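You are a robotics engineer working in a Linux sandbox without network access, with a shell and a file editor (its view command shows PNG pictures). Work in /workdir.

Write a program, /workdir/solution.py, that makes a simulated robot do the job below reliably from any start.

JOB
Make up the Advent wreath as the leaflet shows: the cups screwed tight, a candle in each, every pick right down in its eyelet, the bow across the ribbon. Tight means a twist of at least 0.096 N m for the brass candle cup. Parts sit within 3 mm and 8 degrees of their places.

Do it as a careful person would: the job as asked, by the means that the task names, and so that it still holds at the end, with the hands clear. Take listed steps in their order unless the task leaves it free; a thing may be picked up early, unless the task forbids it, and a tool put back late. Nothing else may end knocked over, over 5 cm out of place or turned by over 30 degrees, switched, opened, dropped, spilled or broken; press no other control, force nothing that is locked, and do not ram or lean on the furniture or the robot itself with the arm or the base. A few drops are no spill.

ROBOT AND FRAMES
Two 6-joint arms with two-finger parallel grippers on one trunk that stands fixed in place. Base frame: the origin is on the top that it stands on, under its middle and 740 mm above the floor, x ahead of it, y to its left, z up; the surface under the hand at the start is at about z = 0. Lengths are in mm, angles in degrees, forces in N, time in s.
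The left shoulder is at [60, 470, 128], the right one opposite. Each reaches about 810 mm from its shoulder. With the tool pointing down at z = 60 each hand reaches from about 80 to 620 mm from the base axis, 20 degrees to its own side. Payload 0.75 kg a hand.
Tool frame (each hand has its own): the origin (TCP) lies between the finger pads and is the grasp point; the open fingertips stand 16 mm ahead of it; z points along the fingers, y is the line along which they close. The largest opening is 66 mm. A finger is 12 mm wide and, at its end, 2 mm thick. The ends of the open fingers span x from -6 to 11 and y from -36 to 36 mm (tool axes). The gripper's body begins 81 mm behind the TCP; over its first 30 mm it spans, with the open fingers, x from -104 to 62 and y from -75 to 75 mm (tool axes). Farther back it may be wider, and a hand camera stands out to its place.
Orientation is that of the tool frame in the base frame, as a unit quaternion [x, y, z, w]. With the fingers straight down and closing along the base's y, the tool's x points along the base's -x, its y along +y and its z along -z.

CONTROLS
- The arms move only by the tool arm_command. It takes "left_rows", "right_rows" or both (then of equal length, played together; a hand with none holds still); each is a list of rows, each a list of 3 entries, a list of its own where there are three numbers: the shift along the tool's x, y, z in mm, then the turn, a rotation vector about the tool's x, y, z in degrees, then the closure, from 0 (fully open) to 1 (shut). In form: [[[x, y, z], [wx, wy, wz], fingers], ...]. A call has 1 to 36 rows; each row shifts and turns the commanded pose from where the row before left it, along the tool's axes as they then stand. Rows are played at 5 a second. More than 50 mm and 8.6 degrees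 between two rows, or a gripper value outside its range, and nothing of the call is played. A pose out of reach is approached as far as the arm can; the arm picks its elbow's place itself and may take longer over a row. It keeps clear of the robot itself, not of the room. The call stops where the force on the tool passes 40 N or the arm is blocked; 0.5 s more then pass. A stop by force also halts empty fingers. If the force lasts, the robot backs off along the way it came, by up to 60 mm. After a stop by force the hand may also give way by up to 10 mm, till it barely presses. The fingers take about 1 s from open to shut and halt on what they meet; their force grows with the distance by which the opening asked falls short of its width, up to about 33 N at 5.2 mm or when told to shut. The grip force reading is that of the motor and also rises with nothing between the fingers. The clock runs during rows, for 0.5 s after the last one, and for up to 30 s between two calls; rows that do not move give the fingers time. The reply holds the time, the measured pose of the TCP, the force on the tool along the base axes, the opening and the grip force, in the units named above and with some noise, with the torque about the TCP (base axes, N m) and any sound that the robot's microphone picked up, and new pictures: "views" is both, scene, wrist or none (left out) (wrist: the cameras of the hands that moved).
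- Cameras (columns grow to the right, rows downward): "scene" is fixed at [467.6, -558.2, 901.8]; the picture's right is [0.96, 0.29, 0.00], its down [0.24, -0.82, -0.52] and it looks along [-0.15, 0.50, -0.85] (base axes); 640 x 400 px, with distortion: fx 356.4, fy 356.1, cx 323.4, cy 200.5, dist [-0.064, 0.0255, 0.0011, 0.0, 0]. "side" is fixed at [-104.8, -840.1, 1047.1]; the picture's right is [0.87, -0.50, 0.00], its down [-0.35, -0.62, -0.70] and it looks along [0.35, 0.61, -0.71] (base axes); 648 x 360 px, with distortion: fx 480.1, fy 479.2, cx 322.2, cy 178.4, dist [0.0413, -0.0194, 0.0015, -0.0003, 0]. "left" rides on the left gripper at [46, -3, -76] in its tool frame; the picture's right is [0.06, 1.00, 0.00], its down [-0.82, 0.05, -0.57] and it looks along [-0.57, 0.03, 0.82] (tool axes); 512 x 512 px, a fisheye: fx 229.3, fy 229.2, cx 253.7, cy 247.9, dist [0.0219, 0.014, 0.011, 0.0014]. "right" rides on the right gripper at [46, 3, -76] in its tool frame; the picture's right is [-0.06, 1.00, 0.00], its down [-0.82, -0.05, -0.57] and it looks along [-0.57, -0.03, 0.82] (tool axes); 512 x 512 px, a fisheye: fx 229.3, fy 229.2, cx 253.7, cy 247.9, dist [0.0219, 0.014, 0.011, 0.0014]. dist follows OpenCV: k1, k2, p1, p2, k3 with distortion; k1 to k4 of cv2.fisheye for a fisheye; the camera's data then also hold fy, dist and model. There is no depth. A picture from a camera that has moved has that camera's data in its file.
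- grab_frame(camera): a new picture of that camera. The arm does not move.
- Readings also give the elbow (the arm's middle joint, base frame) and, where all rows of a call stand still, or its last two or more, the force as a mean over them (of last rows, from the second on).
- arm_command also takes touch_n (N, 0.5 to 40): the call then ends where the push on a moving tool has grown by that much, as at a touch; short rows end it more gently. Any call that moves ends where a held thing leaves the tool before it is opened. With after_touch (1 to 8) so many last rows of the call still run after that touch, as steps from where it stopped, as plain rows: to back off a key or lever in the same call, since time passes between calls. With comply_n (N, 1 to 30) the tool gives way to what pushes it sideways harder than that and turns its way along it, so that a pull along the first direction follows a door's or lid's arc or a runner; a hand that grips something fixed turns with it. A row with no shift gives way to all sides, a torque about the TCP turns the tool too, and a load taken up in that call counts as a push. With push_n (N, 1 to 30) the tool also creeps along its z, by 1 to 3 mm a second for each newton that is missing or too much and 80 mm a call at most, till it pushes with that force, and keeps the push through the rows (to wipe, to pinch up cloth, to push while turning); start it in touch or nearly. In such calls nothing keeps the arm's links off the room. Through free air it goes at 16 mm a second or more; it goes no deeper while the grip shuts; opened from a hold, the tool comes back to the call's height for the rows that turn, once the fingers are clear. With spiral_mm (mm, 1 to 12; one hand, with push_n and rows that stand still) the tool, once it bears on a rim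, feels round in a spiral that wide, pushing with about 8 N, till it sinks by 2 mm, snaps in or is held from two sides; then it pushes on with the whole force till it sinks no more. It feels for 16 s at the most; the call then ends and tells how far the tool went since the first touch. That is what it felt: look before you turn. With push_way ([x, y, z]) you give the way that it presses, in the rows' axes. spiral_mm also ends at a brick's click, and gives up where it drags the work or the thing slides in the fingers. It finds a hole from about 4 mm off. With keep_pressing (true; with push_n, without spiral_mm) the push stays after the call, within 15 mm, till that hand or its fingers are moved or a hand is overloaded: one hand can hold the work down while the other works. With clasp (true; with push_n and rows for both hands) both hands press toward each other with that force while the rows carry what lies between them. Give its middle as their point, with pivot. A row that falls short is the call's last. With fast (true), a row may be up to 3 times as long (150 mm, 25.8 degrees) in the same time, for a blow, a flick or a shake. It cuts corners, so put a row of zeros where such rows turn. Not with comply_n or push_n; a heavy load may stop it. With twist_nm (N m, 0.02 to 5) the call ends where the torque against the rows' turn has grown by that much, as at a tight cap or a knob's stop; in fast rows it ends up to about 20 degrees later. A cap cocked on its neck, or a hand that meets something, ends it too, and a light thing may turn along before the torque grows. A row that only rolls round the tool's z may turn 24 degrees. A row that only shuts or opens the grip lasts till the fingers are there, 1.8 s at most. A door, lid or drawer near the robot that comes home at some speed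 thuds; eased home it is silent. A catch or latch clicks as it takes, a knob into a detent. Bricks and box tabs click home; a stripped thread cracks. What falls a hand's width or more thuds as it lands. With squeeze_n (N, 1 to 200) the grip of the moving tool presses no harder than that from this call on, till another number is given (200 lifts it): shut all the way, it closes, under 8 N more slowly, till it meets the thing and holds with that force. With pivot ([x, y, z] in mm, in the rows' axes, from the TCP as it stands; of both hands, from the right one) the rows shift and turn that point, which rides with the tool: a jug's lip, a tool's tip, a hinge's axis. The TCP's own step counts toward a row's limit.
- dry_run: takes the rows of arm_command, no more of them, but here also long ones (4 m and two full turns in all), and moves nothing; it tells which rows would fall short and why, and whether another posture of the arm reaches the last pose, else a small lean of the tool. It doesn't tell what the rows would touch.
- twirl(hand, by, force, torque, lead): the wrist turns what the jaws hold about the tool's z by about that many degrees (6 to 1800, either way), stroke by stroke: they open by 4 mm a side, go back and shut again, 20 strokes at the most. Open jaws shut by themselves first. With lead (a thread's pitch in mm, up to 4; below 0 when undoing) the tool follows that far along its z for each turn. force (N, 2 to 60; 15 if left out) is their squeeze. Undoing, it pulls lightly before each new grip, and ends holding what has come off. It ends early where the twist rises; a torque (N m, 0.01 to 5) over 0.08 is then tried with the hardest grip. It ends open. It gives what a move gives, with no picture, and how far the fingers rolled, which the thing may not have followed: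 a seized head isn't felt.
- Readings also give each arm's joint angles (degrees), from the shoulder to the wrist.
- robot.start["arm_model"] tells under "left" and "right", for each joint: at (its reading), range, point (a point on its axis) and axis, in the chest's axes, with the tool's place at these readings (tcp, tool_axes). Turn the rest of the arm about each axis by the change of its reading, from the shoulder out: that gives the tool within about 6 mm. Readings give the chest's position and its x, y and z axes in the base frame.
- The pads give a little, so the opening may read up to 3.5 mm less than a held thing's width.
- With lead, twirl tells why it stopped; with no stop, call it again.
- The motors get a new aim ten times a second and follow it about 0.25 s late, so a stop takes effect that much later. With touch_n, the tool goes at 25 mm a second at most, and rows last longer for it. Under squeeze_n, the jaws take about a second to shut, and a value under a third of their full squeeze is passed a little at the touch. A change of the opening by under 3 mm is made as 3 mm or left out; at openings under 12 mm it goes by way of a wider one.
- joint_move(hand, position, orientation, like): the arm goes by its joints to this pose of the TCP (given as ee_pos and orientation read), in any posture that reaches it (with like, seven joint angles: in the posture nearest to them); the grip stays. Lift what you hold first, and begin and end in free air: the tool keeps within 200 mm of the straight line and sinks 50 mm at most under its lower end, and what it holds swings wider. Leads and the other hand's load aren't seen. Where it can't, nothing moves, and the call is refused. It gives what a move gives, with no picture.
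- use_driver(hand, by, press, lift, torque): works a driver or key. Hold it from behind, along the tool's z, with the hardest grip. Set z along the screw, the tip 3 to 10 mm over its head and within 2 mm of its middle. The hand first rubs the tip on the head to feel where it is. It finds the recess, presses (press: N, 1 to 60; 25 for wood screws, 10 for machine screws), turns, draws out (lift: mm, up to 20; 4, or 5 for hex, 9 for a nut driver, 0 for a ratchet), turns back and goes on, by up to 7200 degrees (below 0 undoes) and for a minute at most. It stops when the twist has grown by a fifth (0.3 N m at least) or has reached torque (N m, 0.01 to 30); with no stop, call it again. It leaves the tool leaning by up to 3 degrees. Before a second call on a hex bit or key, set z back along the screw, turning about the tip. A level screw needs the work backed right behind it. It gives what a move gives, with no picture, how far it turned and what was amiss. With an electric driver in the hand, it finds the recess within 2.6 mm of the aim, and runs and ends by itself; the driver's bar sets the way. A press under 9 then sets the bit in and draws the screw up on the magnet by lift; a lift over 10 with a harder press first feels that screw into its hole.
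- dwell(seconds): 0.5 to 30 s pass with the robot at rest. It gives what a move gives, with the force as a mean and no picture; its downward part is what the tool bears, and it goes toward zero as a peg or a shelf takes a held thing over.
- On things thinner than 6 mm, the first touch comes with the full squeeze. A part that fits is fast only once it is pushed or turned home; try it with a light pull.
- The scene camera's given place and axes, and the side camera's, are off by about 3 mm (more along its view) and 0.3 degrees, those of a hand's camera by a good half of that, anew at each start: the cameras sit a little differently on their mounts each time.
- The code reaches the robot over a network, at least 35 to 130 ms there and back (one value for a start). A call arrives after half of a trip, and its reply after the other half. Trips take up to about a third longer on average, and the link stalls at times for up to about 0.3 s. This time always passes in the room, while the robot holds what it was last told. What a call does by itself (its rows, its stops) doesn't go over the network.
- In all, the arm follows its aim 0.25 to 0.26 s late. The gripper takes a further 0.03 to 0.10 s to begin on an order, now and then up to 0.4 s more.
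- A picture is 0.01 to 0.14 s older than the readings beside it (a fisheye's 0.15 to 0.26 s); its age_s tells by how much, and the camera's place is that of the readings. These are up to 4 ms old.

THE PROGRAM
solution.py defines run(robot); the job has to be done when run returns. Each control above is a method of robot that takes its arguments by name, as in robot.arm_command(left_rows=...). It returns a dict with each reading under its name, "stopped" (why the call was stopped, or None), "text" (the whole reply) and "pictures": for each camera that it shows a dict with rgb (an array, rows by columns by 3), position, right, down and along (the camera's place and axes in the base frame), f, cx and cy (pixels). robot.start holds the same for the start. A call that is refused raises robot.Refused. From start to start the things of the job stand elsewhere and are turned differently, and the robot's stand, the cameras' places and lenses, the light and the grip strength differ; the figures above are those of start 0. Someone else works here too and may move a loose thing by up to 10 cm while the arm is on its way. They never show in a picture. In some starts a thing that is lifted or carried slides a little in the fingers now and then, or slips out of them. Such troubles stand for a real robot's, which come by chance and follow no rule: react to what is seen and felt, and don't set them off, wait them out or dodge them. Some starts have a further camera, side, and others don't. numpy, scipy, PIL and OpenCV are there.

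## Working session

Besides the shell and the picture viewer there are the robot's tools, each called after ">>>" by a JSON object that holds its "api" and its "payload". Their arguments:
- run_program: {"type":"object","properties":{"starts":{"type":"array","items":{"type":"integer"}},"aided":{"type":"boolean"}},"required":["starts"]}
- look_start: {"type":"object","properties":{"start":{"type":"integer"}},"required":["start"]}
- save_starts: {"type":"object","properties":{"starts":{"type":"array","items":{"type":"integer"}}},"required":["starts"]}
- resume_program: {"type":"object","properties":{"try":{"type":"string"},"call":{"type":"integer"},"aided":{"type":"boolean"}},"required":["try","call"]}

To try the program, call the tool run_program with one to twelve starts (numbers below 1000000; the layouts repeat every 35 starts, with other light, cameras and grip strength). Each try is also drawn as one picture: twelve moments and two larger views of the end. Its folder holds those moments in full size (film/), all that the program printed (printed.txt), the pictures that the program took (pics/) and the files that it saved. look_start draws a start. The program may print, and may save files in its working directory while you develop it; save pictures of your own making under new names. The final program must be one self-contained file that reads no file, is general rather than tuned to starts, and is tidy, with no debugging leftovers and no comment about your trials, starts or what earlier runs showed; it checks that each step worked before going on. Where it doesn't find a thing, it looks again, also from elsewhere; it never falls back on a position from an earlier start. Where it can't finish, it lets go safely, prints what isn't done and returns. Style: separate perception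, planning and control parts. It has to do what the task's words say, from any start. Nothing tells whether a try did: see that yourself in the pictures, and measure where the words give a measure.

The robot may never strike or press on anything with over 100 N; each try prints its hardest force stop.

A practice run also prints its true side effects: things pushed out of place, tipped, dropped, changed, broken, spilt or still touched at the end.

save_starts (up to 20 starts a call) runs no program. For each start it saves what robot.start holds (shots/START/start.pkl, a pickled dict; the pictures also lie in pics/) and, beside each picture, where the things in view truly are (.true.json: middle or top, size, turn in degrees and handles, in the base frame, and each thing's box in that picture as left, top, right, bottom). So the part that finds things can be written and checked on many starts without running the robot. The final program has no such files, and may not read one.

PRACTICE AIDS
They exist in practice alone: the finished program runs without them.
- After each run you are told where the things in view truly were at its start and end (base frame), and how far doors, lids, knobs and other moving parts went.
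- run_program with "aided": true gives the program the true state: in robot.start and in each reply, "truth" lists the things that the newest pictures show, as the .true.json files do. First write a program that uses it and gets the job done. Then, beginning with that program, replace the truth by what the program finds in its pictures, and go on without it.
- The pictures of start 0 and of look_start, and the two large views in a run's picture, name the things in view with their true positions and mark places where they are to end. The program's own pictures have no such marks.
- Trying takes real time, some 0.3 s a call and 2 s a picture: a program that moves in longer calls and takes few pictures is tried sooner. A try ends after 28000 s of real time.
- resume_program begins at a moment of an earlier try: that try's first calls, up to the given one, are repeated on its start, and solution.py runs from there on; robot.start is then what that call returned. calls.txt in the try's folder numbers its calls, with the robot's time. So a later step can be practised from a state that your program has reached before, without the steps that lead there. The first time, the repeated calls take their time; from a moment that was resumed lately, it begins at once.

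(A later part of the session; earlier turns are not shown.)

>>> {"api": "run_program", "payload": {"starts": [210,212,213,214,217,218,222,226,228,243]}}

```text
start 210: the program ran to its end; ended at 2113 s after 1342 calls; force stops 0; side effects: none; picture: runs/036_start210/film.png
truly, at the start (base frame, mm): fir ring middle [376.0, -64.0, 32.0], turned -94.0 degrees; advent candle middle [470.0, 110.0, 63.0], turned -94.0 degrees; advent candle middle [474.0, 170.0, 63.0], turned -94.0 degrees; advent candle middle [478.0, 230.0, 63.0], turned -94.0 degrees; advent candle middle [481.0, 290.0, 63.0], turned -94.0 degrees; red bauble pick middle [453.0, -272.0, 38.0], turned -33.0 degrees; pine cone pick middle [423.0, -338.0, 45.0], turned -94.0 degrees; gold bauble pick middle [418.0, -418.0, 40.0], turned -94.0 degrees; gold bauble pick middle [338.0, -252.0, 40.0], turned -94.0 degrees; red bauble pick middle [333.0, -332.0, 40.0], turned -94.0 degrees; pine cone pick middle [299.0, -398.0, 43.0], turned -85.0 degrees; stiff bow pick middle [164.0, -303.0, 18.0], turned 3.0 degrees; brass candle cup middle [377.0, 136.0, 28.0], turned -94.0 degrees; brass candle cup middle [408.0, 198.0, 28.0], turned -17.0 degrees; brass candle cup middle [306.0, 149.0, 28.0], turned -2.0 degrees; brass candle cup middle [203.0, 306.0, 20.0], turned 167.0 degrees
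truly, at the end (base frame, mm): fir ring middle [378.0, -74.0, 32.0], turned -100.0 degrees; advent candle middle [298.0, -129.0, 107.0], turned 180.0 degrees; advent candle middle [430.0, -152.0, 107.0], turned 155.0 degrees; advent candle middle [454.0, -20.0, 107.0], turned -123.0 degrees; advent candle middle [321.0, 4.0, 107.0], turned -139.0 degrees; red bauble pick middle [336.0, -160.0, 52.0], turned -20.0 degrees; pine cone pick middle [384.0, -169.0, 57.0], turned -57.0 degrees; gold bauble pick middle [471.0, -66.0, 52.0], turned -16.0 degrees; gold bauble pick middle [462.0, -114.0, 52.0], turned -79.0 degrees; red bauble pick middle [368.0, 21.0, 52.0], turned -109.0 degrees; pine cone pick middle [417.0, 12.0, 57.0], turned -29.0 degrees; stiff bow pick middle [283.0, -58.0, 44.0], turned 79.0 degrees; brass candle cup middle [298.0, -128.0, 60.0], turned -137.0 degrees; brass candle cup middle [454.0, -20.0, 60.0], turned -63.0 degrees; brass candle cup middle [431.0, -152.0, 60.0], turned -56.0 degrees; brass candle cup middle [322.0, 4.0, 60.0], turned -48.0 degrees
The wreath is made up.

start 212: the program ran to its end; ended at 2151 s after 1359 calls; force stops 0; side effects: none; picture: runs/036_start212/film.png
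truly, at the start (base frame, mm): fir ring middle [364.0, -86.0, 32.0], turned 84.0 degrees; advent candle middle [463.0, 96.0, 63.0], turned -91.0 degrees; advent candle middle [465.0, 156.0, 63.0], turned -91.0 degrees; advent candle middle [466.0, 216.0, 63.0], turned -91.0 degrees; advent candle middle [467.0, 276.0, 63.0], turned -91.0 degrees; red bauble pick middle [436.0, -274.0, 40.0], turned -91.0 degrees; pine cone pick middle [434.0, -354.0, 45.0], turned -91.0 degrees; gold bauble pick middle [587.0, -433.0, 11.0], turned 123.0 degrees; gold bauble pick middle [346.0, -272.0, 40.0], turned -91.0 degrees; red bauble pick middle [345.0, -352.0, 40.0], turned -91.0 degrees; pine cone pick middle [343.0, -432.0, 45.0], turned -91.0 degrees; stiff bow pick middle [174.0, -286.0, 18.0], turned 63.0 degrees; brass candle cup middle [407.0, 109.0, 28.0], turned -155.0 degrees; brass candle cup middle [404.0, 217.0, 28.0], turned 114.0 degrees; brass candle cup middle [229.0, 124.0, 28.0], turned -128.0 degrees; brass candle cup middle [223.0, 270.0, 28.0], turned 85.0 degrees
truly, at the end (base frame, mm): fir ring middle [368.0, -87.0, 32.0], turned 81.0 degrees; advent candle middle [447.0, -32.0, 107.0], turned -89.0 degrees; advent candle middle [314.0, -11.0, 107.0], turned -122.0 degrees; advent candle middle [294.0, -144.0, 107.0], turned -149.0 degrees; advent candle middle [426.0, -164.0, 107.0], turned -41.0 degrees; red bauble pick middle [408.0, 0.0, 52.0], turned -122.0 degrees; pine cone pick middle [360.0, 7.0, 57.0], turned -55.0 degrees; gold bauble pick middle [276.0, -97.0, 52.0], turned -40.0 degrees; gold bauble pick middle [283.0, -49.0, 52.0], turned -80.0 degrees; red bauble pick middle [381.0, -182.0, 52.0], turned -105.0 degrees; pine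 cone pick middle [332.0, -175.0, 57.0], turned 13.0 degrees; stiff bow pick middle [464.0, -102.0, 44.0], turned 80.0 degrees; brass candle cup middle [447.0, -31.0, 60.0], turned -171.0 degrees; brass candle cup middle [294.0, -144.0, 60.0], turned 41.0 degrees; brass candle cup middle [314.0, -11.0, 60.0], turned -147.0 degrees; brass candle cup middle [426.0, -164.0, 60.0], turned -45.0 degrees
The wreath is made up.

start 213: the program ran to its end; ended at 2132 s after 1389 calls; force stops 0; side effects: none; picture: runs/036_start213/film.png
truly, at the start (base frame, mm): fir ring middle [350.0, -16.0, 32.0], turned -89.0 degrees; advent candle middle [429.0, 166.0, 63.0], turned -89.0 degrees; advent candle middle [428.0, 226.0, 63.0], turned -89.0 degrees; advent candle middle [426.0, 286.0, 63.0], turned -89.0 degrees; advent candle middle [425.0, 346.0, 63.0], turned -89.0 degrees; red bauble pick middle [416.0, -205.0, 40.0], turned -89.0 degrees; pine cone pick middle [418.0, -285.0, 45.0], turned -89.0 degrees; gold bauble pick middle [420.0, -365.0, 40.0], turned -89.0 degrees; gold bauble pick middle [326.0, -206.0, 40.0], turned -89.0 degrees; red bauble pick middle [328.0, -286.0, 40.0], turned -89.0 degrees; pine cone pick middle [369.0, -337.0, 43.0], turned -119.0 degrees; stiff bow pick middle [198.0, -299.0, 30.0], turned 100.0 degrees; brass candle cup middle [367.0, 196.0, 28.0], turned -93.0 degrees; brass candle cup middle [367.0, 307.0, 28.0], turned -84.0 degrees; brass candle cup middle [255.0, 197.0, 28.0], turned 73.0 degrees; brass candle cup middle [174.0, 318.0, 28.0], turned -136.0 degrees
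truly, at the end (base frame, mm): fir ring middle [349.0, -20.0, 32.0], turned -90.0 degrees; advent candle middle [280.0, -88.0, 107.0], turned -169.0 degrees; advent candle middle [414.0, -88.0, 107.0], turned 152.0 degrees; advent candle middle [414.0, 47.0, 107.0], turned -129.0 degrees; advent candle middle [280.0, 47.0, 107.0], turned -140.0 degrees; red bauble pick middle [322.0, -112.0, 52.0], turned -63.0 degrees; pine cone pick middle [372.0, -112.0, 57.0], turned -86.0 degrees; gold bauble pick middle [439.0, 4.0, 52.0], turned -43.0 degrees; gold bauble pick middle [439.0, -45.0, 52.0], turned -79.0 degrees; red bauble pick middle [323.0, 71.0, 52.0], turned -102.0 degrees; pine cone pick middle [372.0, 71.0, 57.0], turned -144.0 degrees; stiff bow pick middle [252.0, -20.0, 44.0], turned 89.0 degrees; brass candle cup middle [280.0, -87.0, 60.0], turned -147.0 degrees; brass candle cup middle [414.0, 47.0, 60.0], turned -142.0 degrees; brass candle cup middle [414.0, -88.0, 60.0], turned 53.0 degrees; brass candle cup middle [280.0, 47.0, 60.0], turned -165.0 degrees
The wreath is made up.

start 214: the program ran to its end; ended at 2377 s after 1555 calls; force stops 0; side effects: none; picture: runs/036_start214/film.png
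truly, at the start (base frame, mm): fir ring middle [353.0, 18.0, 32.0], turned -90.0 degrees; advent candle middle [436.0, 198.0, 63.0], turned -90.0 degrees; advent candle middle [435.0, 258.0, 63.0], turned -90.0 degrees; advent candle middle [435.0, 318.0, 63.0], turned -90.0 degrees; advent candle middle [435.0, 378.0, 63.0], turned -90.0 degrees; red bauble pick middle [416.0, -172.0, 40.0], turned -90.0 degrees; pine cone pick middle [417.0, -252.0, 45.0], turned -90.0 degrees; gold bauble pick middle [417.0, -332.0, 40.0], turned -90.0 degrees; gold bauble pick middle [303.0, -163.0, 38.0], turned -145.0 degrees; red bauble pick middle [306.0, -254.0, 39.0], turned 119.0 degrees; pine cone pick middle [365.0, -314.0, 43.0], turned -64.0 degrees; stiff bow pick middle [162.0, -216.0, 18.0], turned -107.0 degrees; brass candle cup middle [355.0, 207.0, 28.0], turned -9.0 degrees; brass candle cup middle [388.0, 358.0, 28.0], turned 84.0 degrees; brass candle cup middle [262.0, 255.0, 28.0], turned -109.0 degrees; brass candle cup middle [210.0, 331.0, 28.0], turned 64.0 degrees
truly, at the end (base frame, mm): fir ring middle [350.0, 20.0, 32.0], turned -93.0 degrees; advent candle middle [277.0, -44.0, 107.0], turned -144.0 degrees; advent candle middle [411.0, -51.0, 107.0], turned -137.0 degrees; advent candle middle [418.0, 83.0, 107.0], turned -126.0 degrees; advent candle middle [284.0, 91.0, 107.0], turned -146.0 degrees; red bauble pick middle [319.0, -70.0, 52.0], turned -74.0 degrees; pine cone pick middle [367.0, -73.0, 57.0], turned -87.0 degrees; gold bauble pick middle [441.0, 40.0, 52.0], turned -47.0 degrees; gold bauble pick middle [438.0, -10.0, 52.0], turned -165.0 degrees; red bauble pick middle [328.0, 113.0, 52.0], turned -121.0 degrees;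 pine cone pick middle [377.0, 110.0, 57.0], turned -86.0 degrees; stiff bow pick middle [253.0, 25.0, 44.0], turned -94.0 degrees; brass candle cup middle [277.0, -44.0, 60.0], turned -28.0 degrees; brass candle cup middle [284.0, 91.0, 60.0], turned 30.0 degrees; brass candle cup middle [411.0, -51.0, 60.0], turned -137.0 degrees; brass candle cup middle [418.0, 84.0, 60.0], turned 29.0 degrees
Setback: the left hand meets something on its way.
The wreath is made up.

start 217: the program ran to its end; ended at 2219 s after 1398 calls; force stops 0; side effects: none; picture: runs/036_start217/film.png
truly, at the start (base frame, mm): fir ring middle [382.0, -82.0, 32.0], turned -91.0 degrees; advent candle middle [468.0, 96.0, 63.0], turned -91.0 degrees; advent candle middle [469.0, 156.0, 63.0], turned -91.0 degrees; advent candle middle [470.0, 216.0, 63.0], turned -91.0 degrees; advent candle middle [471.0, 276.0, 63.0], turned -91.0 degrees; red bauble pick middle [442.0, -273.0, 40.0], turned -91.0 degrees; pine cone pick middle [441.0, -353.0, 45.0], turned -91.0 degrees; gold bauble pick middle [460.0, -420.0, 39.0], turned -150.0 degrees; gold bauble pick middle [352.0, -272.0, 40.0], turned -91.0 degrees; red bauble pick middle [351.0, -352.0, 40.0], turned -91.0 degrees; pine cone pick middle [375.0, -412.0, 43.0], turned -148.0 degrees; stiff bow pick middle [184.0, -344.0, 18.0], turned 152.0 degrees; brass candle cup middle [392.0, 93.0, 28.0], turned 63.0 degrees; brass candle cup middle [344.0, 223.0, 28.0], turned -126.0 degrees; brass candle cup middle [308.0, 116.0, 28.0], turned -47.0 degrees; brass candle cup middle [214.0, 272.0, 28.0], turned 178.0 degrees
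truly, at the end (base frame, mm): fir ring middle [376.0, -89.0, 32.0], turned -94.0 degrees; advent candle middle [302.0, -150.0, 107.0], turned -147.0 degrees; advent candle middle [436.0, -161.0, 107.0], turned 147.0 degrees; advent candle middle [446.0, -27.0, 107.0], turned -129.0 degrees; advent candle middle [312.0, -16.0, 107.0], turned -121.0 degrees; red bauble pick middle [343.0, -178.0, 52.0], turned -77.0 degrees; pine cone pick middle [392.0, -182.0, 57.0], turned -63.0 degrees; gold bauble pick middle [467.0, -71.0, 52.0], turned 136.0 degrees; gold bauble pick middle [464.0, -120.0, 52.0], turned -66.0 degrees; red bauble pick middle [357.0, 5.0, 52.0], turned -61.0 degrees; pine cone pick middle [406.0, 1.0, 57.0], turned -128.0 degrees; stiff bow pick middle [280.0, -82.0, 44.0], turned -93.0 degrees; brass candle cup middle [302.0, -150.0, 60.0], turned 59.0 degrees; brass candle cup middle [446.0, -27.0, 60.0], turned -145.0 degrees; brass candle cup middle [436.0, -161.0, 60.0], turned -76.0 degrees; brass candle cup middle [312.0, -16.0, 60.0], turned -179.0 degrees
The wreath is made up.

start 218: the program ran to its end; ended at 2587 s after 1512 calls; force stops 0; side effects: none; picture: runs/036_start218/film.png
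truly, at the start (base frame, mm): fir ring middle [342.0, -2.0, 32.0], turned -92.0 degrees; advent candle middle [430.0, 176.0, 63.0], turned -92.0 degrees; advent candle middle [432.0, 236.0, 63.0], turned -92.0 degrees; advent candle middle [433.0, 296.0, 63.0], turned -92.0 degrees; advent candle middle [435.0, 356.0, 63.0], turned -92.0 degrees; red bauble pick middle [400.0, -194.0, 40.0], turned -92.0 degrees; pine cone pick middle [398.0, -274.0, 45.0], turned -92.0 degrees; gold bauble pick middle [396.0, -354.0, 40.0], turned -92.0 degrees; gold bauble pick middle [289.0, -184.0, 39.0], turned 179.0 degrees; red bauble pick middle [308.0, -271.0, 40.0], turned -92.0 degrees; pine cone pick middle [352.0, -347.0, 26.0], turned 94.0 degrees; stiff bow pick middle [128.0, -220.0, 18.0], turned -136.0 degrees; brass candle cup middle [351.0, 195.0, 28.0], turned 163.0 degrees; brass candle cup middle [338.0, 283.0, 28.0], turned -92.0 degrees; brass candle cup middle [139.0, 214.0, 16.0], turned 144.0 degrees; brass candle cup middle [172.0, 382.0, 28.0], turned 133.0 degrees
truly, at the end (base frame, mm): fir ring middle [340.0, -2.0, 32.0], turned -92.0 degrees; advent candle middle [430.0, 176.0, 63.0], turned -92.0 degrees; advent candle middle [432.0, 236.0, 63.0], turned -92.0 degrees; advent candle middle [433.0, 296.0, 63.0], turned -92.0 degrees; advent candle middle [435.0, 356.0, 63.0], turned -92.0 degrees; red bauble pick middle [310.0, -92.0, 52.0], turned -64.0 degrees; pine cone pick middle [359.0, -94.0, 57.0], turned -66.0 degrees; gold bauble pick middle [431.0, 20.0, 52.0], turned -48.0 degrees; gold bauble pick middle [429.0, -30.0, 52.0], turned -108.0 degrees; red bauble pick middle [318.0, 91.0, 52.0], turned -120.0 degrees; pine cone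 pick middle [366.0, 89.0, 57.0], turned 118.0 degrees; stiff bow pick middle [128.0, -220.0, 18.0], turned -136.0 degrees; brass candle cup middle [268.0, -66.0, 60.0], turned 138.0 degrees; brass candle cup middle [402.0, -71.0, 60.0], turned -127.0 degrees; brass candle cup middle [408.0, 63.0, 60.0], turned 178.0 degrees; brass candle cup middle [274.0, 68.0, 60.0], turned 48.0 degrees
Setback: the bow is not between the fingers.
Setback: the bow is not between the fingers.
Setback: the bow is not between the fingers.
Setback: the bow is not between the fingers.
Setback: the bow is not between the fingers.
Setback: the bow is not between the fingers.
Setback: the bow is not between the fingers.
Giving up: the bow could not be fitted.
Not done: bow, candle, candle, candle, candle.

start 222: the program ran to its end; ended at 2521 s after 1536 calls; force stops 0; side effects: none; picture: runs/036_start222/film.png
truly, at the start (base frame, mm): fir ring middle [390.0, -69.0, 32.0], turned -91.0 degrees; advent candle middle [476.0, 110.0, 63.0], turned -91.0 degrees; advent candle middle [477.0, 170.0, 63.0], turned -91.0 degrees; advent candle middle [478.0, 230.0, 63.0], turned -91.0 degrees; advent candle middle [479.0, 290.0, 63.0], turned -91.0 degrees; red bauble pick middle [451.0, -234.0, 38.0], turned 59.0 degrees; pine cone pick middle [475.0, -330.0, 43.0], turned -153.0 degrees; gold bauble pick middle [469.0, -432.0, 38.0], turned -63.0 degrees; gold bauble pick middle [359.0, -258.0, 40.0], turned -91.0 degrees; red bauble pick middle [358.0, -338.0, 40.0], turned -91.0 degrees; pine cone pick middle [386.0, -414.0, 43.0], turned 108.0 degrees; stiff bow pick middle [262.0, -278.0, 30.0], turned 30.0 degrees; brass candle cup middle [357.0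, 139.0, 28.0], turned 170.0 degrees; brass candle cup middle [379.0, 250.0, 28.0], turned 94.0 degrees; brass candle cup middle [186.0, 182.0, 16.0], turned -124.0 degrees; brass candle cup middle [251.0, 305.0, 28.0], turned -160.0 degrees
truly, at the end (base frame, mm): fir ring middle [388.0, -88.0, 32.0], turned -98.0 degrees; advent candle middle [310.0, -146.0, 107.0], turned -158.0 degrees; advent candle middle [443.0, -163.0, 107.0], turned 139.0 degrees; advent candle middle [461.0, -31.0, 107.0], turned -132.0 degrees; advent candle middle [328.0, -13.0, 107.0], turned -133.0 degrees; red bauble pick middle [350.0, -176.0, 52.0], turned 87.0 degrees; pine cone pick middle [398.0, -182.0, 57.0], turned -108.0 degrees; gold bauble pick middle [480.0, -76.0, 52.0], turned -96.0 degrees; gold bauble pick middle [474.0, -124.0, 52.0], turned -90.0 degrees; red bauble pick middle [374.0, 6.0, 52.0], turned -76.0 degrees; pine cone pick middle [422.0, 0.0, 57.0], turned 137.0 degrees; stiff bow pick middle [292.0, -76.0, 44.0], turned 82.0 degrees; brass candle cup middle [310.0, -146.0, 60.0], turned 127.0 degrees; brass candle cup middle [444.0, -163.0, 60.0], turned -23.0 degrees; brass candle cup middle [461.0, -30.0, 60.0], turned -162.0 degrees; brass candle cup middle [328.0, -13.0, 60.0], turned -174.0 degrees
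Setback: the gold bauble is not between the fingers.
The wreath is made up.

start 226: the program ran to its end; ended at 2256 s after 1384 calls; force stops 0; side effects: none; picture: runs/036_start226/film.png
truly, at the start (base frame, mm): fir ring middle [366.0, -20.0, 32.0], turned -91.0 degrees; advent candle middle [451.0, 160.0, 63.0], turned -91.0 degrees; advent candle middle [451.0, 220.0, 63.0], turned -91.0 degrees; advent candle middle [452.0, 280.0, 63.0], turned -91.0 degrees; advent candle middle [453.0, 340.0, 63.0], turned -91.0 degrees; red bauble pick middle [427.0, -210.0, 40.0], turned -91.0 degrees; pine cone pick middle [426.0, -290.0, 45.0], turned -91.0 degrees; gold bauble pick middle [407.0, -403.0, 38.0], turned 96.0 degrees; gold bauble pick middle [315.0, -221.0, 38.0], turned -133.0 degrees; red bauble pick middle [295.0, -318.0, 38.0], turned -107.0 degrees; pine cone pick middle [335.0, -369.0, 45.0], turned -91.0 degrees; stiff bow pick middle [233.0, -332.0, 30.0], turned 56.0 degrees; brass candle cup middle [356.0, 180.0, 28.0], turned -91.0 degrees; brass candle cup middle [331.0, 316.0, 28.0], turned -65.0 degrees; brass candle cup middle [195.0, 230.0, 28.0], turned 82.0 degrees; brass candle cup middle [255.0, 346.0, 28.0], turned -124.0 degrees
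truly, at the end (base frame, mm): fir ring middle [362.0, -17.0, 32.0], turned -90.0 degrees; advent candle middle [292.0, -83.0, 107.0], turned -151.0 degrees; advent candle middle [426.0, -85.0, 107.0], turned 139.0 degrees; advent candle middle [427.0, 50.0, 107.0], turned -126.0 degrees; advent candle middle [293.0, 51.0, 107.0], turned -140.0 degrees; red bauble pick middle [334.0, -108.0, 52.0], turned -49.0 degrees; pine cone pick middle [383.0, -108.0, 57.0], turned -76.0 degrees; gold bauble pick middle [452.0, 7.0, 52.0], turned 171.0 degrees; gold bauble pick middle [451.0, -42.0, 52.0], turned -149.0 degrees; red bauble pick middle [336.0, 75.0, 52.0], turned -94.0 degrees; pine cone pick middle [385.0, 75.0, 57.0], turned -93.0 degrees; stiff bow pick middle [265.0, -16.0, 44.0], turned 90.0 degrees; brass candle cup middle [292.0, -83.0, 60.0], turned -111.0 degrees; brass candle cup middle [427.0, 50.0, 60.0], turned -78.0 degrees; brass candle cup middle [426.0, -85.0, 60.0], turned 110.0 degrees; brass candle cup middle [293.0, 51.0, 60.0], turned -177.0 degrees
The wreath is made up.

start 228: the program ran to its end; ended at 3174 s after 2102 calls; force stops 0; side effects: none; picture: runs/036_start228/film.png
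truly, at the start (base frame, mm): fir ring middle [360.0, -60.0, 32.0], turned -87.0 degrees; advent candle middle [435.0, 123.0, 63.0], turned -87.0 degrees; advent candle middle [432.0, 183.0, 63.0], turned -87.0 degrees; advent candle middle [430.0, 243.0, 63.0], turned -87.0 degrees; advent candle middle [427.0, 303.0, 63.0], turned -87.0 degrees; red bauble pick middle [461.0, -247.0, 38.0], turned -150.0 degrees; pine cone pick middle [562.0, -361.0, 14.0], turned 60.0 degrees; gold bauble pick middle [408.0, -427.0, 38.0], turned 156.0 degrees; gold bauble pick middle [341.0, -251.0, 40.0], turned -87.0 degrees; red bauble pick middle [345.0, -331.0, 40.0], turned -87.0 degrees; pine cone pick middle [348.0, -411.0, 45.0], turned -87.0 degrees; stiff bow pick middle [183.0, -336.0, 18.0], turned -78.0 degrees; brass candle cup middle [332.0, 131.0, 28.0], turned -31.0 degrees; brass candle cup middle [374.0, 267.0, 28.0], turned -120.0 degrees; brass candle cup middle [205.0, 172.0, 28.0], turned 84.0 degrees; brass candle cup middle [231.0, 319.0, 28.0], turned 96.0 degrees
truly, at the end (base frame, mm): fir ring middle [359.0, -68.0, 32.0], turned -87.0 degrees; advent candle middle [292.0, -138.0, 107.0], turned -170.0 degrees; advent candle middle [427.0, -132.0, 107.0], turned 151.0 degrees; advent candle middle [420.0, 2.0, 107.0], turned -120.0 degrees; advent candle middle [286.0, -4.0, 107.0], turned -121.0 degrees; red bauble pick middle [336.0, -161.0, 52.0], turned -120.0 degrees; pine cone pick middle [377.0, 25.0, 57.0], turned -102.0 degrees; gold bauble pick middle [447.0, -39.0, 52.0], turned -141.0 degrees; gold bauble pick middle [449.0, -88.0, 52.0], turned -74.0 degrees; red bauble pick middle [327.0, 23.0, 52.0], turned -83.0 degrees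; pine cone pick middle [385.0, -159.0, 57.0], turned -42.0 degrees; stiff bow pick middle [262.0, -72.0, 44.0], turned -88.0 degrees; brass candle cup middle [292.0, -138.0, 60.0], turned -60.0 degrees; brass candle cup middle [420.0, 2.0, 60.0], turned 65.0 degrees; brass candle cup middle [427.0, -132.0, 60.0], turned 59.0 degrees; brass candle cup middle [286.0, -4.0, 60.0], turned 65.0 degrees
Setback: the bow does not go into its seat.
The wreath is made up.

start 243: the program ran to its end; ended at 3021 s after 1792 calls; force stops 0; side effects: none; picture: runs/036_start243/film.png
truly, at the start (base frame, mm): fir ring middle [278.0, 0.0, 32.0], turned -180.0 degrees; advent candle middle [427.0, 197.0, 63.0], turned -88.0 degrees; advent candle middle [425.0, 257.0, 63.0], turned -88.0 degrees; advent candle middle [423.0, 317.0, 63.0], turned -88.0 degrees; advent candle middle [421.0, 377.0, 63.0], turned -88.0 degrees; red bauble pick middle [417.0, -173.0, 40.0], turned -88.0 degrees; pine cone pick middle [419.0, -253.0, 45.0], turned -88.0 degrees; gold bauble pick middle [383.0, -348.0, 38.0], turned -2.0 degrees; gold bauble pick middle [327.0, -175.0, 40.0], turned -88.0 degrees; red bauble pick middle [329.0, -255.0, 40.0], turned -88.0 degrees; pine cone pick middle [332.0, -335.0, 45.0], turned -88.0 degrees; stiff bow pick middle [234.0, -290.0, 28.0], turned -111.0 degrees; brass candle cup middle [345.0, 188.0, 28.0], turned -93.0 degrees; brass candle cup middle [313.0, 276.0, 28.0], turned 85.0 degrees; brass candle cup middle [147.0, 206.0, 17.0], turned -130.0 degrees; brass candle cup middle [216.0, 396.0, 28.0], turned 108.0 degrees
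truly, at the end (base frame, mm): fir ring middle [277.0, 1.0, 32.0], turned 176.0 degrees; advent candle middle [215.0, 75.0, 107.0], turned 166.0 degrees; advent candle middle [206.0, -59.0, 107.0], turned -147.0 degrees; advent candle middle [340.0, -68.0, 107.0], turned -151.0 degrees; advent candle middle [349.0, 66.0, 107.0], turned -126.0 degrees; red bauble pick middle [188.0, 34.0, 52.0], turned -32.0 degrees; pine cone pick middle [184.0, -15.0, 57.0], turned -23.0 degrees; gold bauble pick middle [296.0, -90.0, 52.0], turned 3.0 degrees; gold bauble pick middle [247.0, -86.0, 52.0], turned -75.0 degrees; red bauble pick middle [371.0, 22.0, 52.0], turned -45.0 degrees; pine cone pick middle [368.0, -27.0, 57.0], turned -36.0 degrees; stiff bow pick middle [284.0, 98.0, 44.0], turned -4.0 degrees; brass candle cup middle [215.0, 75.0, 60.0], turned -112.0 degrees; brass candle cup middle [340.0, -68.0, 60.0], turned 46.0 degrees; brass candle cup middle [206.0, -59.0, 60.0], turned -139.0 degrees; brass candle cup middle [349.0, 66.0, 60.0], turned -157.0 degrees
Setback: the bow does not go into its seat.
The wreath is made up.
```

```bash
cd /workdir && ls && ls runs/036_start218 && ls runs/036_start218/pics | wc -l && cat runs/036_start218/printed.txt && cat lg.sh rc.py pl.py pv.py cv_.py build.py ed.py
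```

```text
__pycache__
a1.py
a2.py
a3.py
a4.py
a5.py
a6.py
build.py
cache
cal.pkl
cl.py
cv_.py
data.py
dev.py
devhooks.py
e1.py
e10.py
e11.py
e12.py
e13.py
e14.py
e15.py
e2.py
e3.py
e4.py
e5.py
e6.py
e7.py
e8.py
e9.py
ed.py
ex.py
ex2.py
fv.py
kin.py
lg.sh
lib.py
lv.py
mke.py
mkh.py
mont.py
ortho.py
pics
pk.py
pk2.py
pk3.py
pk4.py
pk5.py
pk6.py
pl.py
plot.py
pv.py
rc.py
ringfit.py
runs
rv.py
shots
sim.py
simall.sh
smoke.py
solution.py
solution_v1.py
solution_v2.py
src
src_ctx4
src_ctx5
src_ctx6
src_ctx7
src_ctx8
src_v1
src_v2
start0
sysid.py
t1.py
t10.py
t11.py
t12.py
t13.py
t14.py
t15.py
t16.py
t17.py
t18.py
t19.py
t2.py
t20.py
t21.py
t22.py
t23.py
t24.py
t25.py
t26.py
t27.py
t28.py
t29.py
t3.py
t30.py
t31.py
t32.py
t32b.py
t33.py
t34.py
t35.py
t36.py
t37.py
t38.py
t39.py
t4.py
t40.py
t41.py
t42.py
t43.py
t44.py
t45.py
t46.py
t47.py
t48.py
t49.py
t5.py
t50.py
t51.py
t52.py
t53.py
t54.py
t55.py
t56.py
t57.py
t58.py
t6.py
t60.py
t61.py
t62.py
t63.py
t64.py
t65.py
t66.py
t67.py
t68.py
t69.py
t7.py
t8.py
t9.py
tab.py
th.py
tid.py
tw.py
tw2.py
up.py
v
calls.txt
film
film.png
pics
printed.txt
solution.py
540
Setback: the bow is not between the fingers.
Setback: the bow is not between the fingers.
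Setback: the bow is not between the fingers.
Setback: the bow is not between the fingers.
Setback: the bow is not between the fingers.
Setback: the bow is not between the fingers.
Setback: the bow is not between the fingers.
Giving up: the bow could not be fitted.
Not done: bow, candle, candle, candle, candle.
# lg.sh run first last [exclude-regex]
awk -v a=$2 -v b=$3 '$1+0>=a && $1+0<=b' runs/$1/dev.txt | grep -vE "${4:-down}" | sed -E 's/  +/ /g; s/\[ /[/g; s/brass candle //; s/\[\(.*//; s/\.0([], ])/\1/g' | cut -c1-${5:-175}
# recoveries in a clean run
import sys
for run in sys.argv[1:]:
    L=[l.split() for l in open(f'/workdir/runs/{run}/calls.txt') if l[0].isdigit()]; J=[int(l[0]) for l in L if 'joint_move' in l]; print(run,J)
# pl.py run:a-b ... : whole pictures of a clean run
import sys,glob,cv2
from mont import *
ims=[]
for a in sys.argv[1:]:
    run,r=a.split(':'); lo,hi=map(int,r.split('-'))
    for f in sorted(glob.glob(f'runs/{run}/pics/*.png'),key=lambda f:int(f.split('/')[-1].split('_')[0])):
        n=int(f.split('/')[-1].split('_')[0])
        if lo<=n<=hi: ims.append(lab(cv2.resize(cv2.imread(f)[60:400,86:426],(255,255),interpolation=cv2.INTER_AREA),f'{run[9:]} {n}'))
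mont(ims[:24],6,'v/a.png')
# pv.py run x,y,z first-last maxdist [n]: crops of a clean run's pictures aimed at a point (reported camera poses)
from lib import *
import glob
run=sys.argv[1]; P=np.array(eval(sys.argv[2]),float); a,b=map(int,sys.argv[3].split('-')); ims=[]
for f in sorted(glob.glob(f'runs/{run}/pics/*.json'),key=lambda f:int(f.split('/')[-1].split('_')[0])):
    n=int(f.split('/')[-1].split('_')[0]); j=json.load(open(f))
    if not a<=n<=b or j.get('model')!='fisheye' or norm(P-j['position'])>float(sys.argv[4]): continue
    u=Lens(j).pixels((P-j['position'])@np.column_stack([j['right'],j['down'],j['along']])); im=cv2.imread(f[:-4]+'png')
    ims.append(lab(cv2.resize(cv2.getRectSubPix(im,(200,200),tuple(u)),(300,300)),str(n)))
N=int(sys.argv[5]) if len(sys.argv)>5 else 10
mont(ims[:N],min(5,len(ims)),'v/a.png'); print(len(ims))
# rebuild views of a CLEAN run from its pictures (needs save_starts)
from t51 import *
import lib
class Clean:
    def __init__(s,run):
        s.dir=f'/workdir/runs/{run}/pics/'
        class Rb: start=pickle.load(open('/workdir/shots/%s/start.pkl'%run.split('start')[1],'rb'))
        s.c=c=Cell(Rb); s.N={int(f.split('_')[0]):f.split('_')[1][:-5] for f in os.listdir(s.dir) if f.endswith('t.json') and int(f.split('_')[0])}; s.order=sorted(s.N)
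        c.ring,S=np.r_[Room.MIDDLE,0.],[]
        for h in c.hands: c._sight_ring(c.view(h,Rb.start['pictures'][h.name]),S)
        for n in s.order[:12]: c._sight_ring(s.view(n),S)
        c.ring,m=calibrate(S,c.ring); c.room=Room(c.ring,[h.kin.shoulder for h in c.hands])
    def view(s,n,opening=66):
        h=s.c.hands[s.N[n]=='right']; f=s.dir+'%03d_%s.'%(n,h.name); j=json.load(open(f+'json')); j['rgb']=cv2.imread(f+'png')[...,::-1]
        tool=frame(j['position'],Rotation.from_matrix(np.column_stack([j['right'],j['down'],j['along']])).as_matrix())@inverse(h.kin.nominal_mount)
        v=View(h.kin,j,h.kin.solve(tool),opening,s.c.balance[h.name]); v.n=n; return v
    def survey(s,last):
        s.c.views=[s.view(n) for n in [n for n in s.order if n<=last][-14:]]; s.c.room.map_ground(s.c.views); loose(s.c); print(*map(desc,s.c.loose))
def desc(p): return p and f'{p.kind.name[:4]} {p.middle.round()} T{p.tilt / DEG:.0f} q{p.quality:.2f} e{p.on_edges:.2f};'
import os
import glob,sys,re
def source(): return ''.join(open(f).read() for f in sorted(glob.glob('/workdir/src/p*.py')))
if __name__=='__main__':
    s=source()
    if len(sys.argv)>1:   # experiment: library + dev hooks + experiment file
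        s+='\n'+open('/workdir/devhooks.py').read()+'\n'+open(sys.argv[1]).read()
    else:
        s=''.join(l for l in s.splitlines(True) if not l.rstrip().endswith('# dev'))
    open('/workdir/solution.py','w').write(s.rstrip()+'\n')
    compile(s,'solution.py','exec')
def sub(f,a,b):
    f='/workdir/src/'+f if not f.startswith('/') else f
    import glob; f=glob.glob(f+'*')[0]
    s=open(f).read(); assert s.count(a)==1,(f,a,s.count(a)); open(f,'w').write(s.replace(a,b))
def between(f,a,b,new):
    """replace from marker a up to (not including) marker b"""
    import glob; f=glob.glob('/workdir/src/'+f+'*')[0]
    s=open(f).read(); assert s.count(a)==1,(f,a,s.count(a)); i=s.index(a); j=s.index(b,i+1) if b else len(s); open(f,'w').write(s[:i]+new+s[j:])
```

View /workdir/runs/036_start218/film.png

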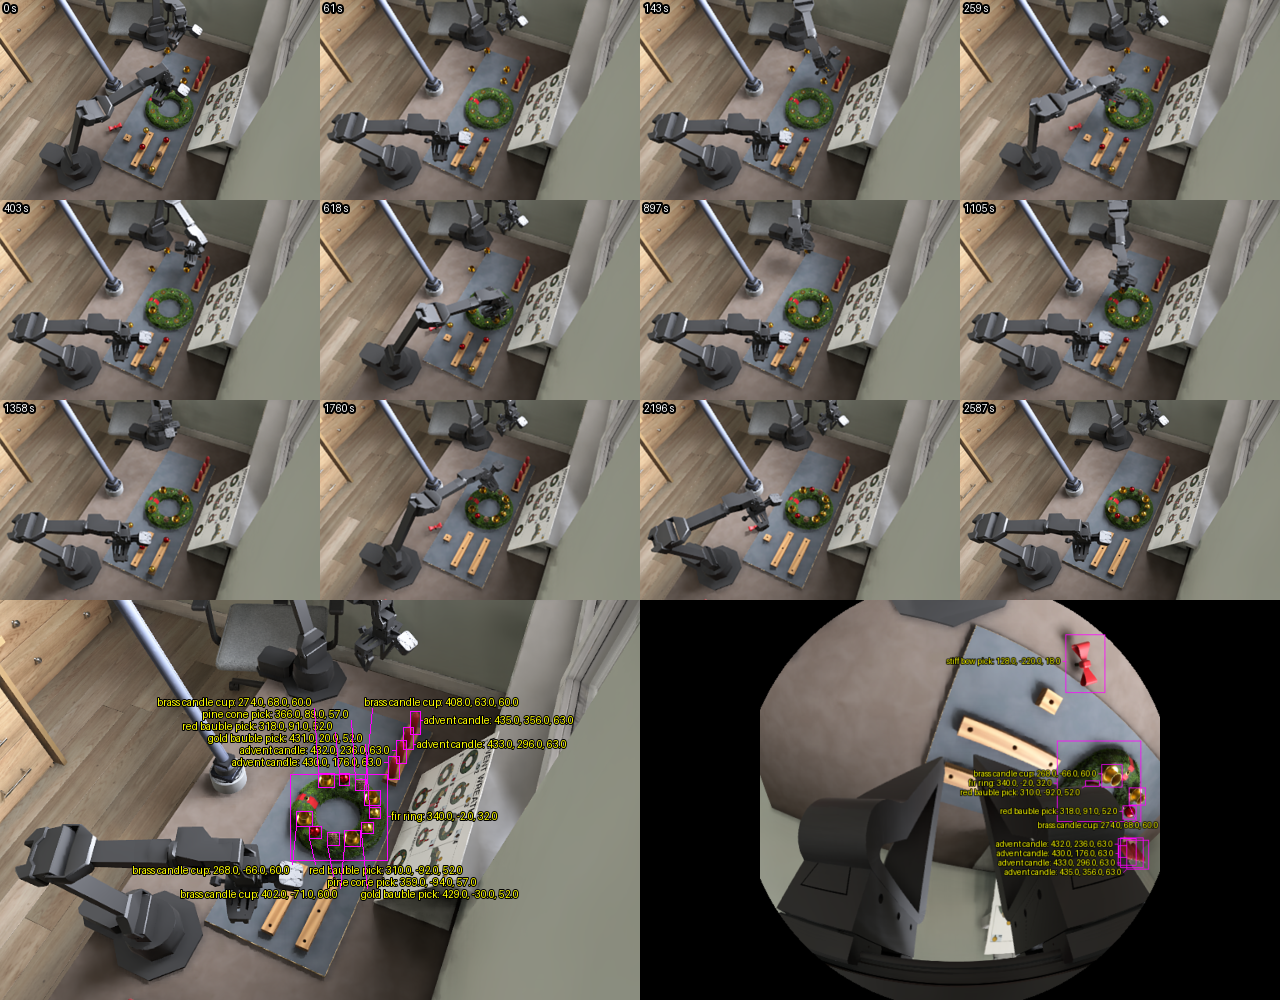

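```bash
cd /workdir && cmp solution.py solution_v2.py && cat src/p40_parts.py
```

```text
# ======================================================================================
# Perception: the parts
# ======================================================================================

class Window:
    """A square cut-out of a view, as a pinhole camera aimed at a part would see it."""

    FINE = 3

    def __init__(self, view, centre, half, cell):
        self.view, self.cell, self.cells = view, cell, 2 * int(half / cell)
        self.eye = view.pose[:3, 3]
        self.rotation = axes(centre - self.eye, view.pose[:3, 0])
        self.focal = norm(centre - self.eye) / cell
        steps = (np.arange(2 * self.cells) - self.cells + 0.5) / 2
        u, v = np.meshgrid(steps, steps)
        self.pixels = view.project(self.eye + np.stack([u, v, np.full_like(u, self.focal)], -1) @ self.rotation.T)
        self.seen = self.cut(view.seen)

    def cut(self, image):
        return cv2.resize(self.view.sample(image, self.pixels), (self.cells, self.cells), interpolation=cv2.INTER_AREA)

    def draw(self, kind, pose, floor=-np.inf):
        """Coverage of each cell by the part's body and by its stem. What is below the floor is sunk in."""
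        corners = place(pose, kind.corners)
        corners[:, 2] = np.maximum(corners[:, 2], floor)
        corners = (corners - self.eye) @ self.rotation
        flat = (corners[:, :2] * (self.focal / corners[:, 2:]) + self.cells / 2) * self.FINE - 0.5
        flat = np.int32(flat * 16 + 0.5)
        canvas = np.zeros((self.cells * self.FINE, self.cells * self.FINE, 2), np.uint8)
        stem_in_front = pose[:3, 2] @ self.rotation[:, 2] > 0
        for piece, paint in kind.pieces if stem_in_front else kind.pieces[::-1]:
            cv2.fillConvexPoly(canvas, cv2.convexHull(flat[piece]), paint, cv2.LINE_8, 4)
        return np.float32(cv2.resize(canvas, (self.cells, self.cells), interpolation=cv2.INTER_AREA)) / 255


class Outline:
    """Compares a kind's outline with its colours in some views, and fits its pose to them."""

    def __init__(self, kind, views, centre, cell, slack=12.0):
        self.kind, self.cell = kind, cell
        self.windows = [Window(view, centre, kind.size + slack, cell) for view in views]
        self.targets, self.weights = [], []
        for window in self.windows:
            evidence = np.dstack([window.cut(window.view.evidence(surface)) for surface in (kind.colour, "stem")])
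            target = (evidence / np.maximum(window.seen, 0.1)[..., None] + 1) / 2
            # Green that is too broad for a stem is fir, and tells nothing.
            fir = cv2.dilate(cv2.erode(np.uint8(target[..., 1] > 0.3), disc(6.5 / cell)), disc(11 / cell))
            stem = (0.5 + 0.5 * target[..., 1]) * (1 - fir) * kind.has_stem
            self.targets.append(blur(target, 0.8))
            self.weights.append(np.dstack([np.ones_like(stem), stem]) * (window.seen > 0.9)[..., None] * cell)
        self.target, self.weight = np.ravel(self.targets), np.ravel(self.weights)

    def coverage(self, pose, floor):
        return np.concatenate([blur(window.draw(self.kind, pose, floor), 0.8).ravel() for window in self.windows])

    def gain(self, pose, floor=-np.inf):
        """Area in mm2 that the part explains at this pose, less the area that it covers wrongly."""
        coverage = self.coverage(pose, floor)
        return float(self.weight ** 2 @ (coverage * (2 * self.target - coverage)))

    def fit(self, pose, prior, spread, floor=-np.inf, rounds=8):
        """Pose that fits best, near the prior within that spread (mm and radians, along the base's axes)."""
        probes = np.diag([0.7 * self.cell] * 3 + [0.7 * self.cell / 20] * 3)
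        stiffness = 3.0 * len(self.windows) / np.asarray(spread) ** 2
        for _ in range(rounds):
            coverage = self.coverage(pose, floor)
            slopes = np.array([(self.coverage(nudged(pose, probe), floor) - coverage) * self.weight / probe.sum()
                               for probe in probes])
            pull = slopes @ ((self.target - coverage) * self.weight) + stiffness * difference(pose, prior)
            step = np.linalg.solve(slopes @ slopes.T + np.diag(stiffness), pull)
            length = np.abs(step / probes.sum(0)).max()
            pose = nudged(pose, step * min(1.3, 4 / max(length, 1e-9)))
            if length < 0.1:
                break
        return pose

    def search(self, guesses, spread, floor, tries):
        """The fits that begin at the likeliest guesses, the best first."""
        guesses = sorted(guesses, key=lambda guess: -self.gain(guess, floor))
        fits = [self.fit(guess, guess, spread, floor, rounds=10) for guess in guesses[:tries]]
        return sorted(fits, key=lambda fit: -self.gain(fit, floor))

    def quality(self, pose, floor=-np.inf):
        """From -1 to 1: how well the body's colour fills its outline and ends there."""
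        inside, around = np.zeros(2), np.zeros(2)
        reach = np.ones((2 * int(2.5 / self.cell + 0.5) + 1,) * 2)
        for window, target, weight in zip(self.windows, self.targets, self.weights):
            body = window.draw(self.kind, pose, floor)[..., 0]
            near = cv2.dilate(body, reach)
            for total, zone in ((inside, body), (around, cv2.dilate(near, reach) - near)):
                total += (zone * weight[..., 0] * target[..., 0]).sum(), (zone * weight[..., 0]).sum()
        return float(inside[0] / (inside[1] + 20) - around[0] / (around[1] + 20))


def outline_points(view, kind, pose, floor, stem_only):
    """Points of the part, in its own frame, that lie on its outline in the view, and the outline's normals there."""
    pixels = np.float32(view.project(place(pose, kind.corners)))
    covered = np.zeros_like(view.seen)
    points, normals = [], []
    for piece, _ in kind.pieces:
        hull = piece.start + cv2.convexHull(pixels[piece], returnPoints=False)[:, 0]
        cv2.fillConvexPoly(covered, np.int32(pixels[hull] * 16), 1, cv2.LINE_8, 4)
        hull = np.r_[hull, hull[0]]
        sides = np.diff(pixels[hull], axis=0)
        way = np.r_[0, np.cumsum(np.linalg.norm(sides, axis=1))]
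        stops = np.arange(0.5, way[-1], 1.5)
        points.append(np.column_stack([np.interp(stops, way, column) for column in kind.corners[hull].T]))
        normals.append(unit(sides[np.searchsorted(way, stops) - 1][:, ::-1] * (1, -1)))
    points, normals = np.concatenate(points), np.concatenate(normals)
    beside = view.project(place(pose, points)) + 2 * normals
    free = view.sample(view.seen - covered, beside[None])[0] > 0.7
    free &= (place(pose, points)[:, 2] > floor + 1) & (points[:, 2] < (kind.tip[2] + 17 if stem_only else np.inf))
    return points[free], normals[free]


def find_edges(view, pixels, normals, reach):
    """Distance along each normal to the clearest change of colour, and how far to trust it."""
    steps = np.arange(-2 * reach - 3, 2 * reach + 4) / 2
    profiles = view.sample(view.rgb, pixels[:, None] + normals[:, None] * steps[:, None])
    change = np.linalg.norm(profiles[:, 4:] - profiles[:, :-4], axis=2)
    best = 1 + (change * np.exp(-0.7 * (steps[2:-2] / reach) ** 2))[:, 1:-1].argmax(1)
    before, peak, after = (change[np.arange(len(best)), best + k] for k in (-1, 0, 1))
    offsets = steps[2:-2][best] + np.clip((after - before) / np.maximum(2 * peak - before - after, 1e-3), -2, 2) / 4
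    return offsets, peak ** 2 / (peak ** 2 + 25 ** 2)


def fit_edges(kind, views, pose, prior, spread, floor=-np.inf, wander=0.01, stem_only=False):
    """Pose that lays the outline on the pictures' edges, and the share of it that has found one.

    Each picture may be off by about `wander` pixels as a whole.
    """
    probes = np.diag([0.3] * 3 + [0.01] * 3)
    shifts = np.zeros((len(views), 2))
    stiffness = np.r_[1 / np.asarray(spread) ** 2, np.full(shifts.size, wander ** -2)]
    for reach in (5, 5, 4, 3, 3, 2, 2, 2):
        sightings = []
        for k, view in enumerate(views):
            points, normals = outline_points(view, kind, pose, floor, stem_only)
            if len(points):
                pixels = view.project(place(pose, points))
                slopes = np.zeros((len(points), len(stiffness)))
                for j, probe in enumerate(probes):
                    moves = view.project(place(nudged(pose, probe), points)) - pixels
                    slopes[:, j] = (moves * normals).sum(1) / probe[j]
                slopes[:, 6 + 2 * k:8 + 2 * k] = normals
                sightings.append((slopes, *find_edges(view, pixels + shifts[k], normals, reach)))
        if not sightings:
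            return pose, 0.0
        slopes, offsets, trust = map(np.concatenate, zip(*sightings))
        step, pull = np.zeros(len(stiffness)), stiffness * np.r_[difference(pose, prior), -shifts.ravel()]
        for _ in range(4):
            agreement = 1 / (1 + ((offsets - slopes @ step) / (0.15 * reach ** 1.7)) ** 2)
            weighted = slopes.T * trust * agreement
            step = np.linalg.solve(weighted @ slopes + np.diag(stiffness), weighted @ offsets + pull)
        pose, shifts = nudged(pose, step[:6]), shifts + step[6:].reshape(-1, 2)
    return pose, float(agreement @ trust / len(trust))


class Part:
    """A part that has been seen, with how well its colour fits and the share of its outline that lies on edges."""

    def __init__(self, kind, pose, quality=1.0, on_edges=1.0):
        self.kind, self.pose, self.quality, self.on_edges = kind, pose, quality, on_edges

    @property
    def middle(self):
        return self.pose[:3, 3]

    @property
    def tip(self):
        return place(self.pose, self.kind.tip)

    @property
    def tilt(self):
        return between(self.pose[:3, 2], UP)


UPRIGHT = np.r_[20, 20, 20, np.array([0.3, 0.3, 60]) * DEG]
ANY_WAY = np.r_[20, 20, 20, np.array([40, 40, 40]) * DEG]


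def floor_of(part):
    """Height below which a loose part is hidden: a standing candle is sunk in its rack."""
    return RACK_Z if part.kind is CANDLE and part.tilt < 10 * DEG else -np.inf


def views_of(views, point, most):
    """The nearest views that show the point and what is round it."""
    around = point + 12 * np.r_[np.eye(3), -np.eye(3)]
    showing = [view for view in views if view.sample(view.seen, view.project(around)[None]).mean() > 0.6]
    return sorted(showing, key=lambda view: norm(view.pose[:3, 3] - point))[:most]


def attitudes(kind):
    """Rotations that spread over all the ways in which that kind can lie."""
    count = 150 if kind.round and kind.has_stem else 40
    tilts = [turn(level(2.39996 * k) * np.arccos(1 - 2 * k / (count - 1))) for k in range(count)]
    return [tilt @ turn(UP * spin) for tilt in tilts for spin in kind.spins]


def recognise(kind, views, point, lying):
    """Fits of that kind near the point, standing or else lying: pairs of the area explained and the part."""
    floor, spread, tries = (-np.inf, ANY_WAY, 5) if lying else (RACK_Z if kind is CANDLE else -np.inf, UPRIGHT, 2)
    rotations = attitudes(kind) if lying else [turn(UP * spin) for spin in kind.spins]
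    lengthwise = 0.5 * kind.size * (UP if kind.round else X)
    support = 0 if lying or kind is CUP else MAT_Z
    for shares in ((-1, 0, 1), (0,)):
        outline = Outline(kind, views, point, 2.0, slack=8 * len(shares))
        guesses = [frame(point + share * rotation @ lengthwise, rotation) for rotation in rotations for share in shares]
        fits = outline.search(guesses, spread, floor, tries)
        point = fits[0][:3, 3]
        for pose in fits:
            if support - 7 < place(pose, kind.corners)[:, 2].min() < (25 if floor > 0 else 70):
                yield outline.gain(pose, floor) / len(views), Part(kind, pose, outline.quality(pose, floor))


def coloured_spots(views, colour, middle, reach):
    """Points near the middle where all views agree on that colour, the clearest first."""
    size, cells, heights = 4.0, int(reach / 4.0), (12, 24, 36, 48, 62)
    layers = []
    for z in heights:
        evidence, seen = pooled_evidence(views, colour, middle, cells, size, z)
        layers.append(evidence / (seen + 0.3) * (seen > 1.5))
    filled = blur(np.dstack(layers), 1.3)
    best = filled.max(2)
    spots = []
    while best.max() > 0.15:
        i, j = np.unravel_index(best.argmax(), best.shape)
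        column = np.maximum(filled[i, j] - 0.7 * best[i, j], 0)
        spots.append(np.r_[middle[:2] + (np.array([i, j]) - cells) * size, column @ heights / column.sum()])
        cv2.circle(best, (int(j), int(i)), 5, 0, -1)
    return spots


def measure(kind, views, guess, spread, floor=-np.inf):
    """The part near a guess of its pose, fitted by its colour and then by its edges."""
    pose = guess
    for cell, slack in ((2.0, 16), (1.0, 4)):
        outline = Outline(kind, views, pose[:3, 3], cell, slack)
        pose = outline.fit(pose, guess, spread, floor)
    pose, share = fit_edges(kind, views, pose, guess, spread, floor, wander=1.5 if len(views) > 1 else 0.01)
    return Part(kind, pose, outline.quality(pose, floor), share)


# How far a part may have moved in the fingers, along and about the tool's axes.
GRIPPED = np.r_[0.4, 0.35, 0.4, np.array([0.12, 0.6, 0.12]) * DEG]
SWIVELLED = np.r_[0.15, 0.15, 0.15, np.array([2, 10, 2]) * DEG]
SLIPPED = np.r_[4, 0.7, 4, np.array([6, 12, 6]) * DEG]


def measure_held(view, held, touched):
    """The part between the fingers, in the tool frame.

    One view tells little of distance and lean, so the part is taken to be where it was if its edges allow.
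    A pick whose tip has touched something may have swivelled.
    """
    views, kind = [view.of_load(held.kind)], held.kind

    def fitted(guess, prior, spread):
        pose, share = fit_edges(kind, views, guess, prior, spread, stem_only=kind is CONE)
        if kind in BAUBLES:
            share = np.sqrt(share * fit_edges(kind, views, pose, pose, 0.1 * GRIPPED, stem_only=True)[1])
        return Part(kind, pose, on_edges=share)

    if kind in BAUBLES:
        spread = np.maximum(GRIPPED, SWIVELLED)
    elif kind is CONE:
        spread = SWIVELLED if touched else GRIPPED * (1.8, 1, 1.8, 25, 1.5, 25)
    else:
        spread = GRIPPED
    guesses = [nudged(held.pose, np.r_[0, 0, 0, Y * angle * DEG]) for angle in (0, -7, 7, -14, 14)]
    near = max((fitted(guess, held.pose, spread) for guess in guesses), key=lambda part: part.on_edges)
    outline = Outline(kind, views, held.middle, 1.0, 12)
    slid = max((outline.fit(guess, held.pose, SLIPPED) for guess in guesses), key=outline.gain)
    rotations = [rotation for rotation in attitudes(kind)
                 if kind is not CANDLE or rotation[:, 2] @ held.pose[:3, 2] > 0]
    turned = outline.search([frame(slid[:3, 3], rotation) for rotation in rotations], 2 * SLIPPED, -np.inf, 3)[0]
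    doubt = 0.22 if kind is CONE else 0.1
    options = [(near, 0), (fitted(slid, slid, 0.3 * SLIPPED), doubt),
               (fitted(turned, turned, 0.3 * SLIPPED), doubt + 0.05)]
    measure_held.options = options  # dev
    return max(options, key=lambda option: option[0].on_edges - option[1])[0]


def looks_fallen(part, views):
    """Whether the part would explain clearly more of the views if it lay there instead of standing."""
    standing = [gain for gain, _ in recognise(part.kind, views, part.middle, False)]
    lying = [gain for gain, other in recognise(part.kind, views, part.middle, True) if other.tilt > 40 * DEG]
    log('   lying', max(lying + [0]), max(standing + [0]))  # dev
    return max(lying + [0]) > 1.1 * max(standing + [0]) + 10


def candidates(views, point, colour):
    """Fits of the kinds of that colour near the point, as pairs of merit and part, the likeliest first.

    A large kind can cover two neighbours at once, so the area explained is weighted by how cleanly the kind fits.
    """
    found = []
    for kind in [kind for kind in KINDS if kind.colour == colour]:
        fits = [(0.97 * gain - 15 if lying and kind.round else gain - 5 * lying, part) for lying in (False, True)
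                for gain, part in recognise(kind, views, point, lying) if part.quality > 0.45]
        found += [(merit * max(fits, key=rating)[1].quality ** 2, part) for merit, part in fits]
    return sorted(found, key=rating, reverse=True)


def identify(views, point, colour):
    """The part of that colour near the point as close views show it, or None.

    A cup or a candle fills much the same outline in several attitudes; its edges decide between them.
    """
    found, rivals = candidates(views, point, colour), []
    for merit, part in found:
        close = part.kind is found[0][1].kind and not part.kind.has_stem and merit > 0.88 * found[0][0]
        if not rivals or close and all(between(part.pose[:3, 2], rival.pose[:3, 2]) > 15 * DEG for rival in rivals):
            spread = UPRIGHT if part.tilt < 3 * DEG else ANY_WAY
            rivals.append(measure(part.kind, views, part.pose, spread, floor_of(part)))
    return max(rivals, key=lambda part: part.on_edges - 0.04 * (part.tilt > 3 * DEG), default=None)
```

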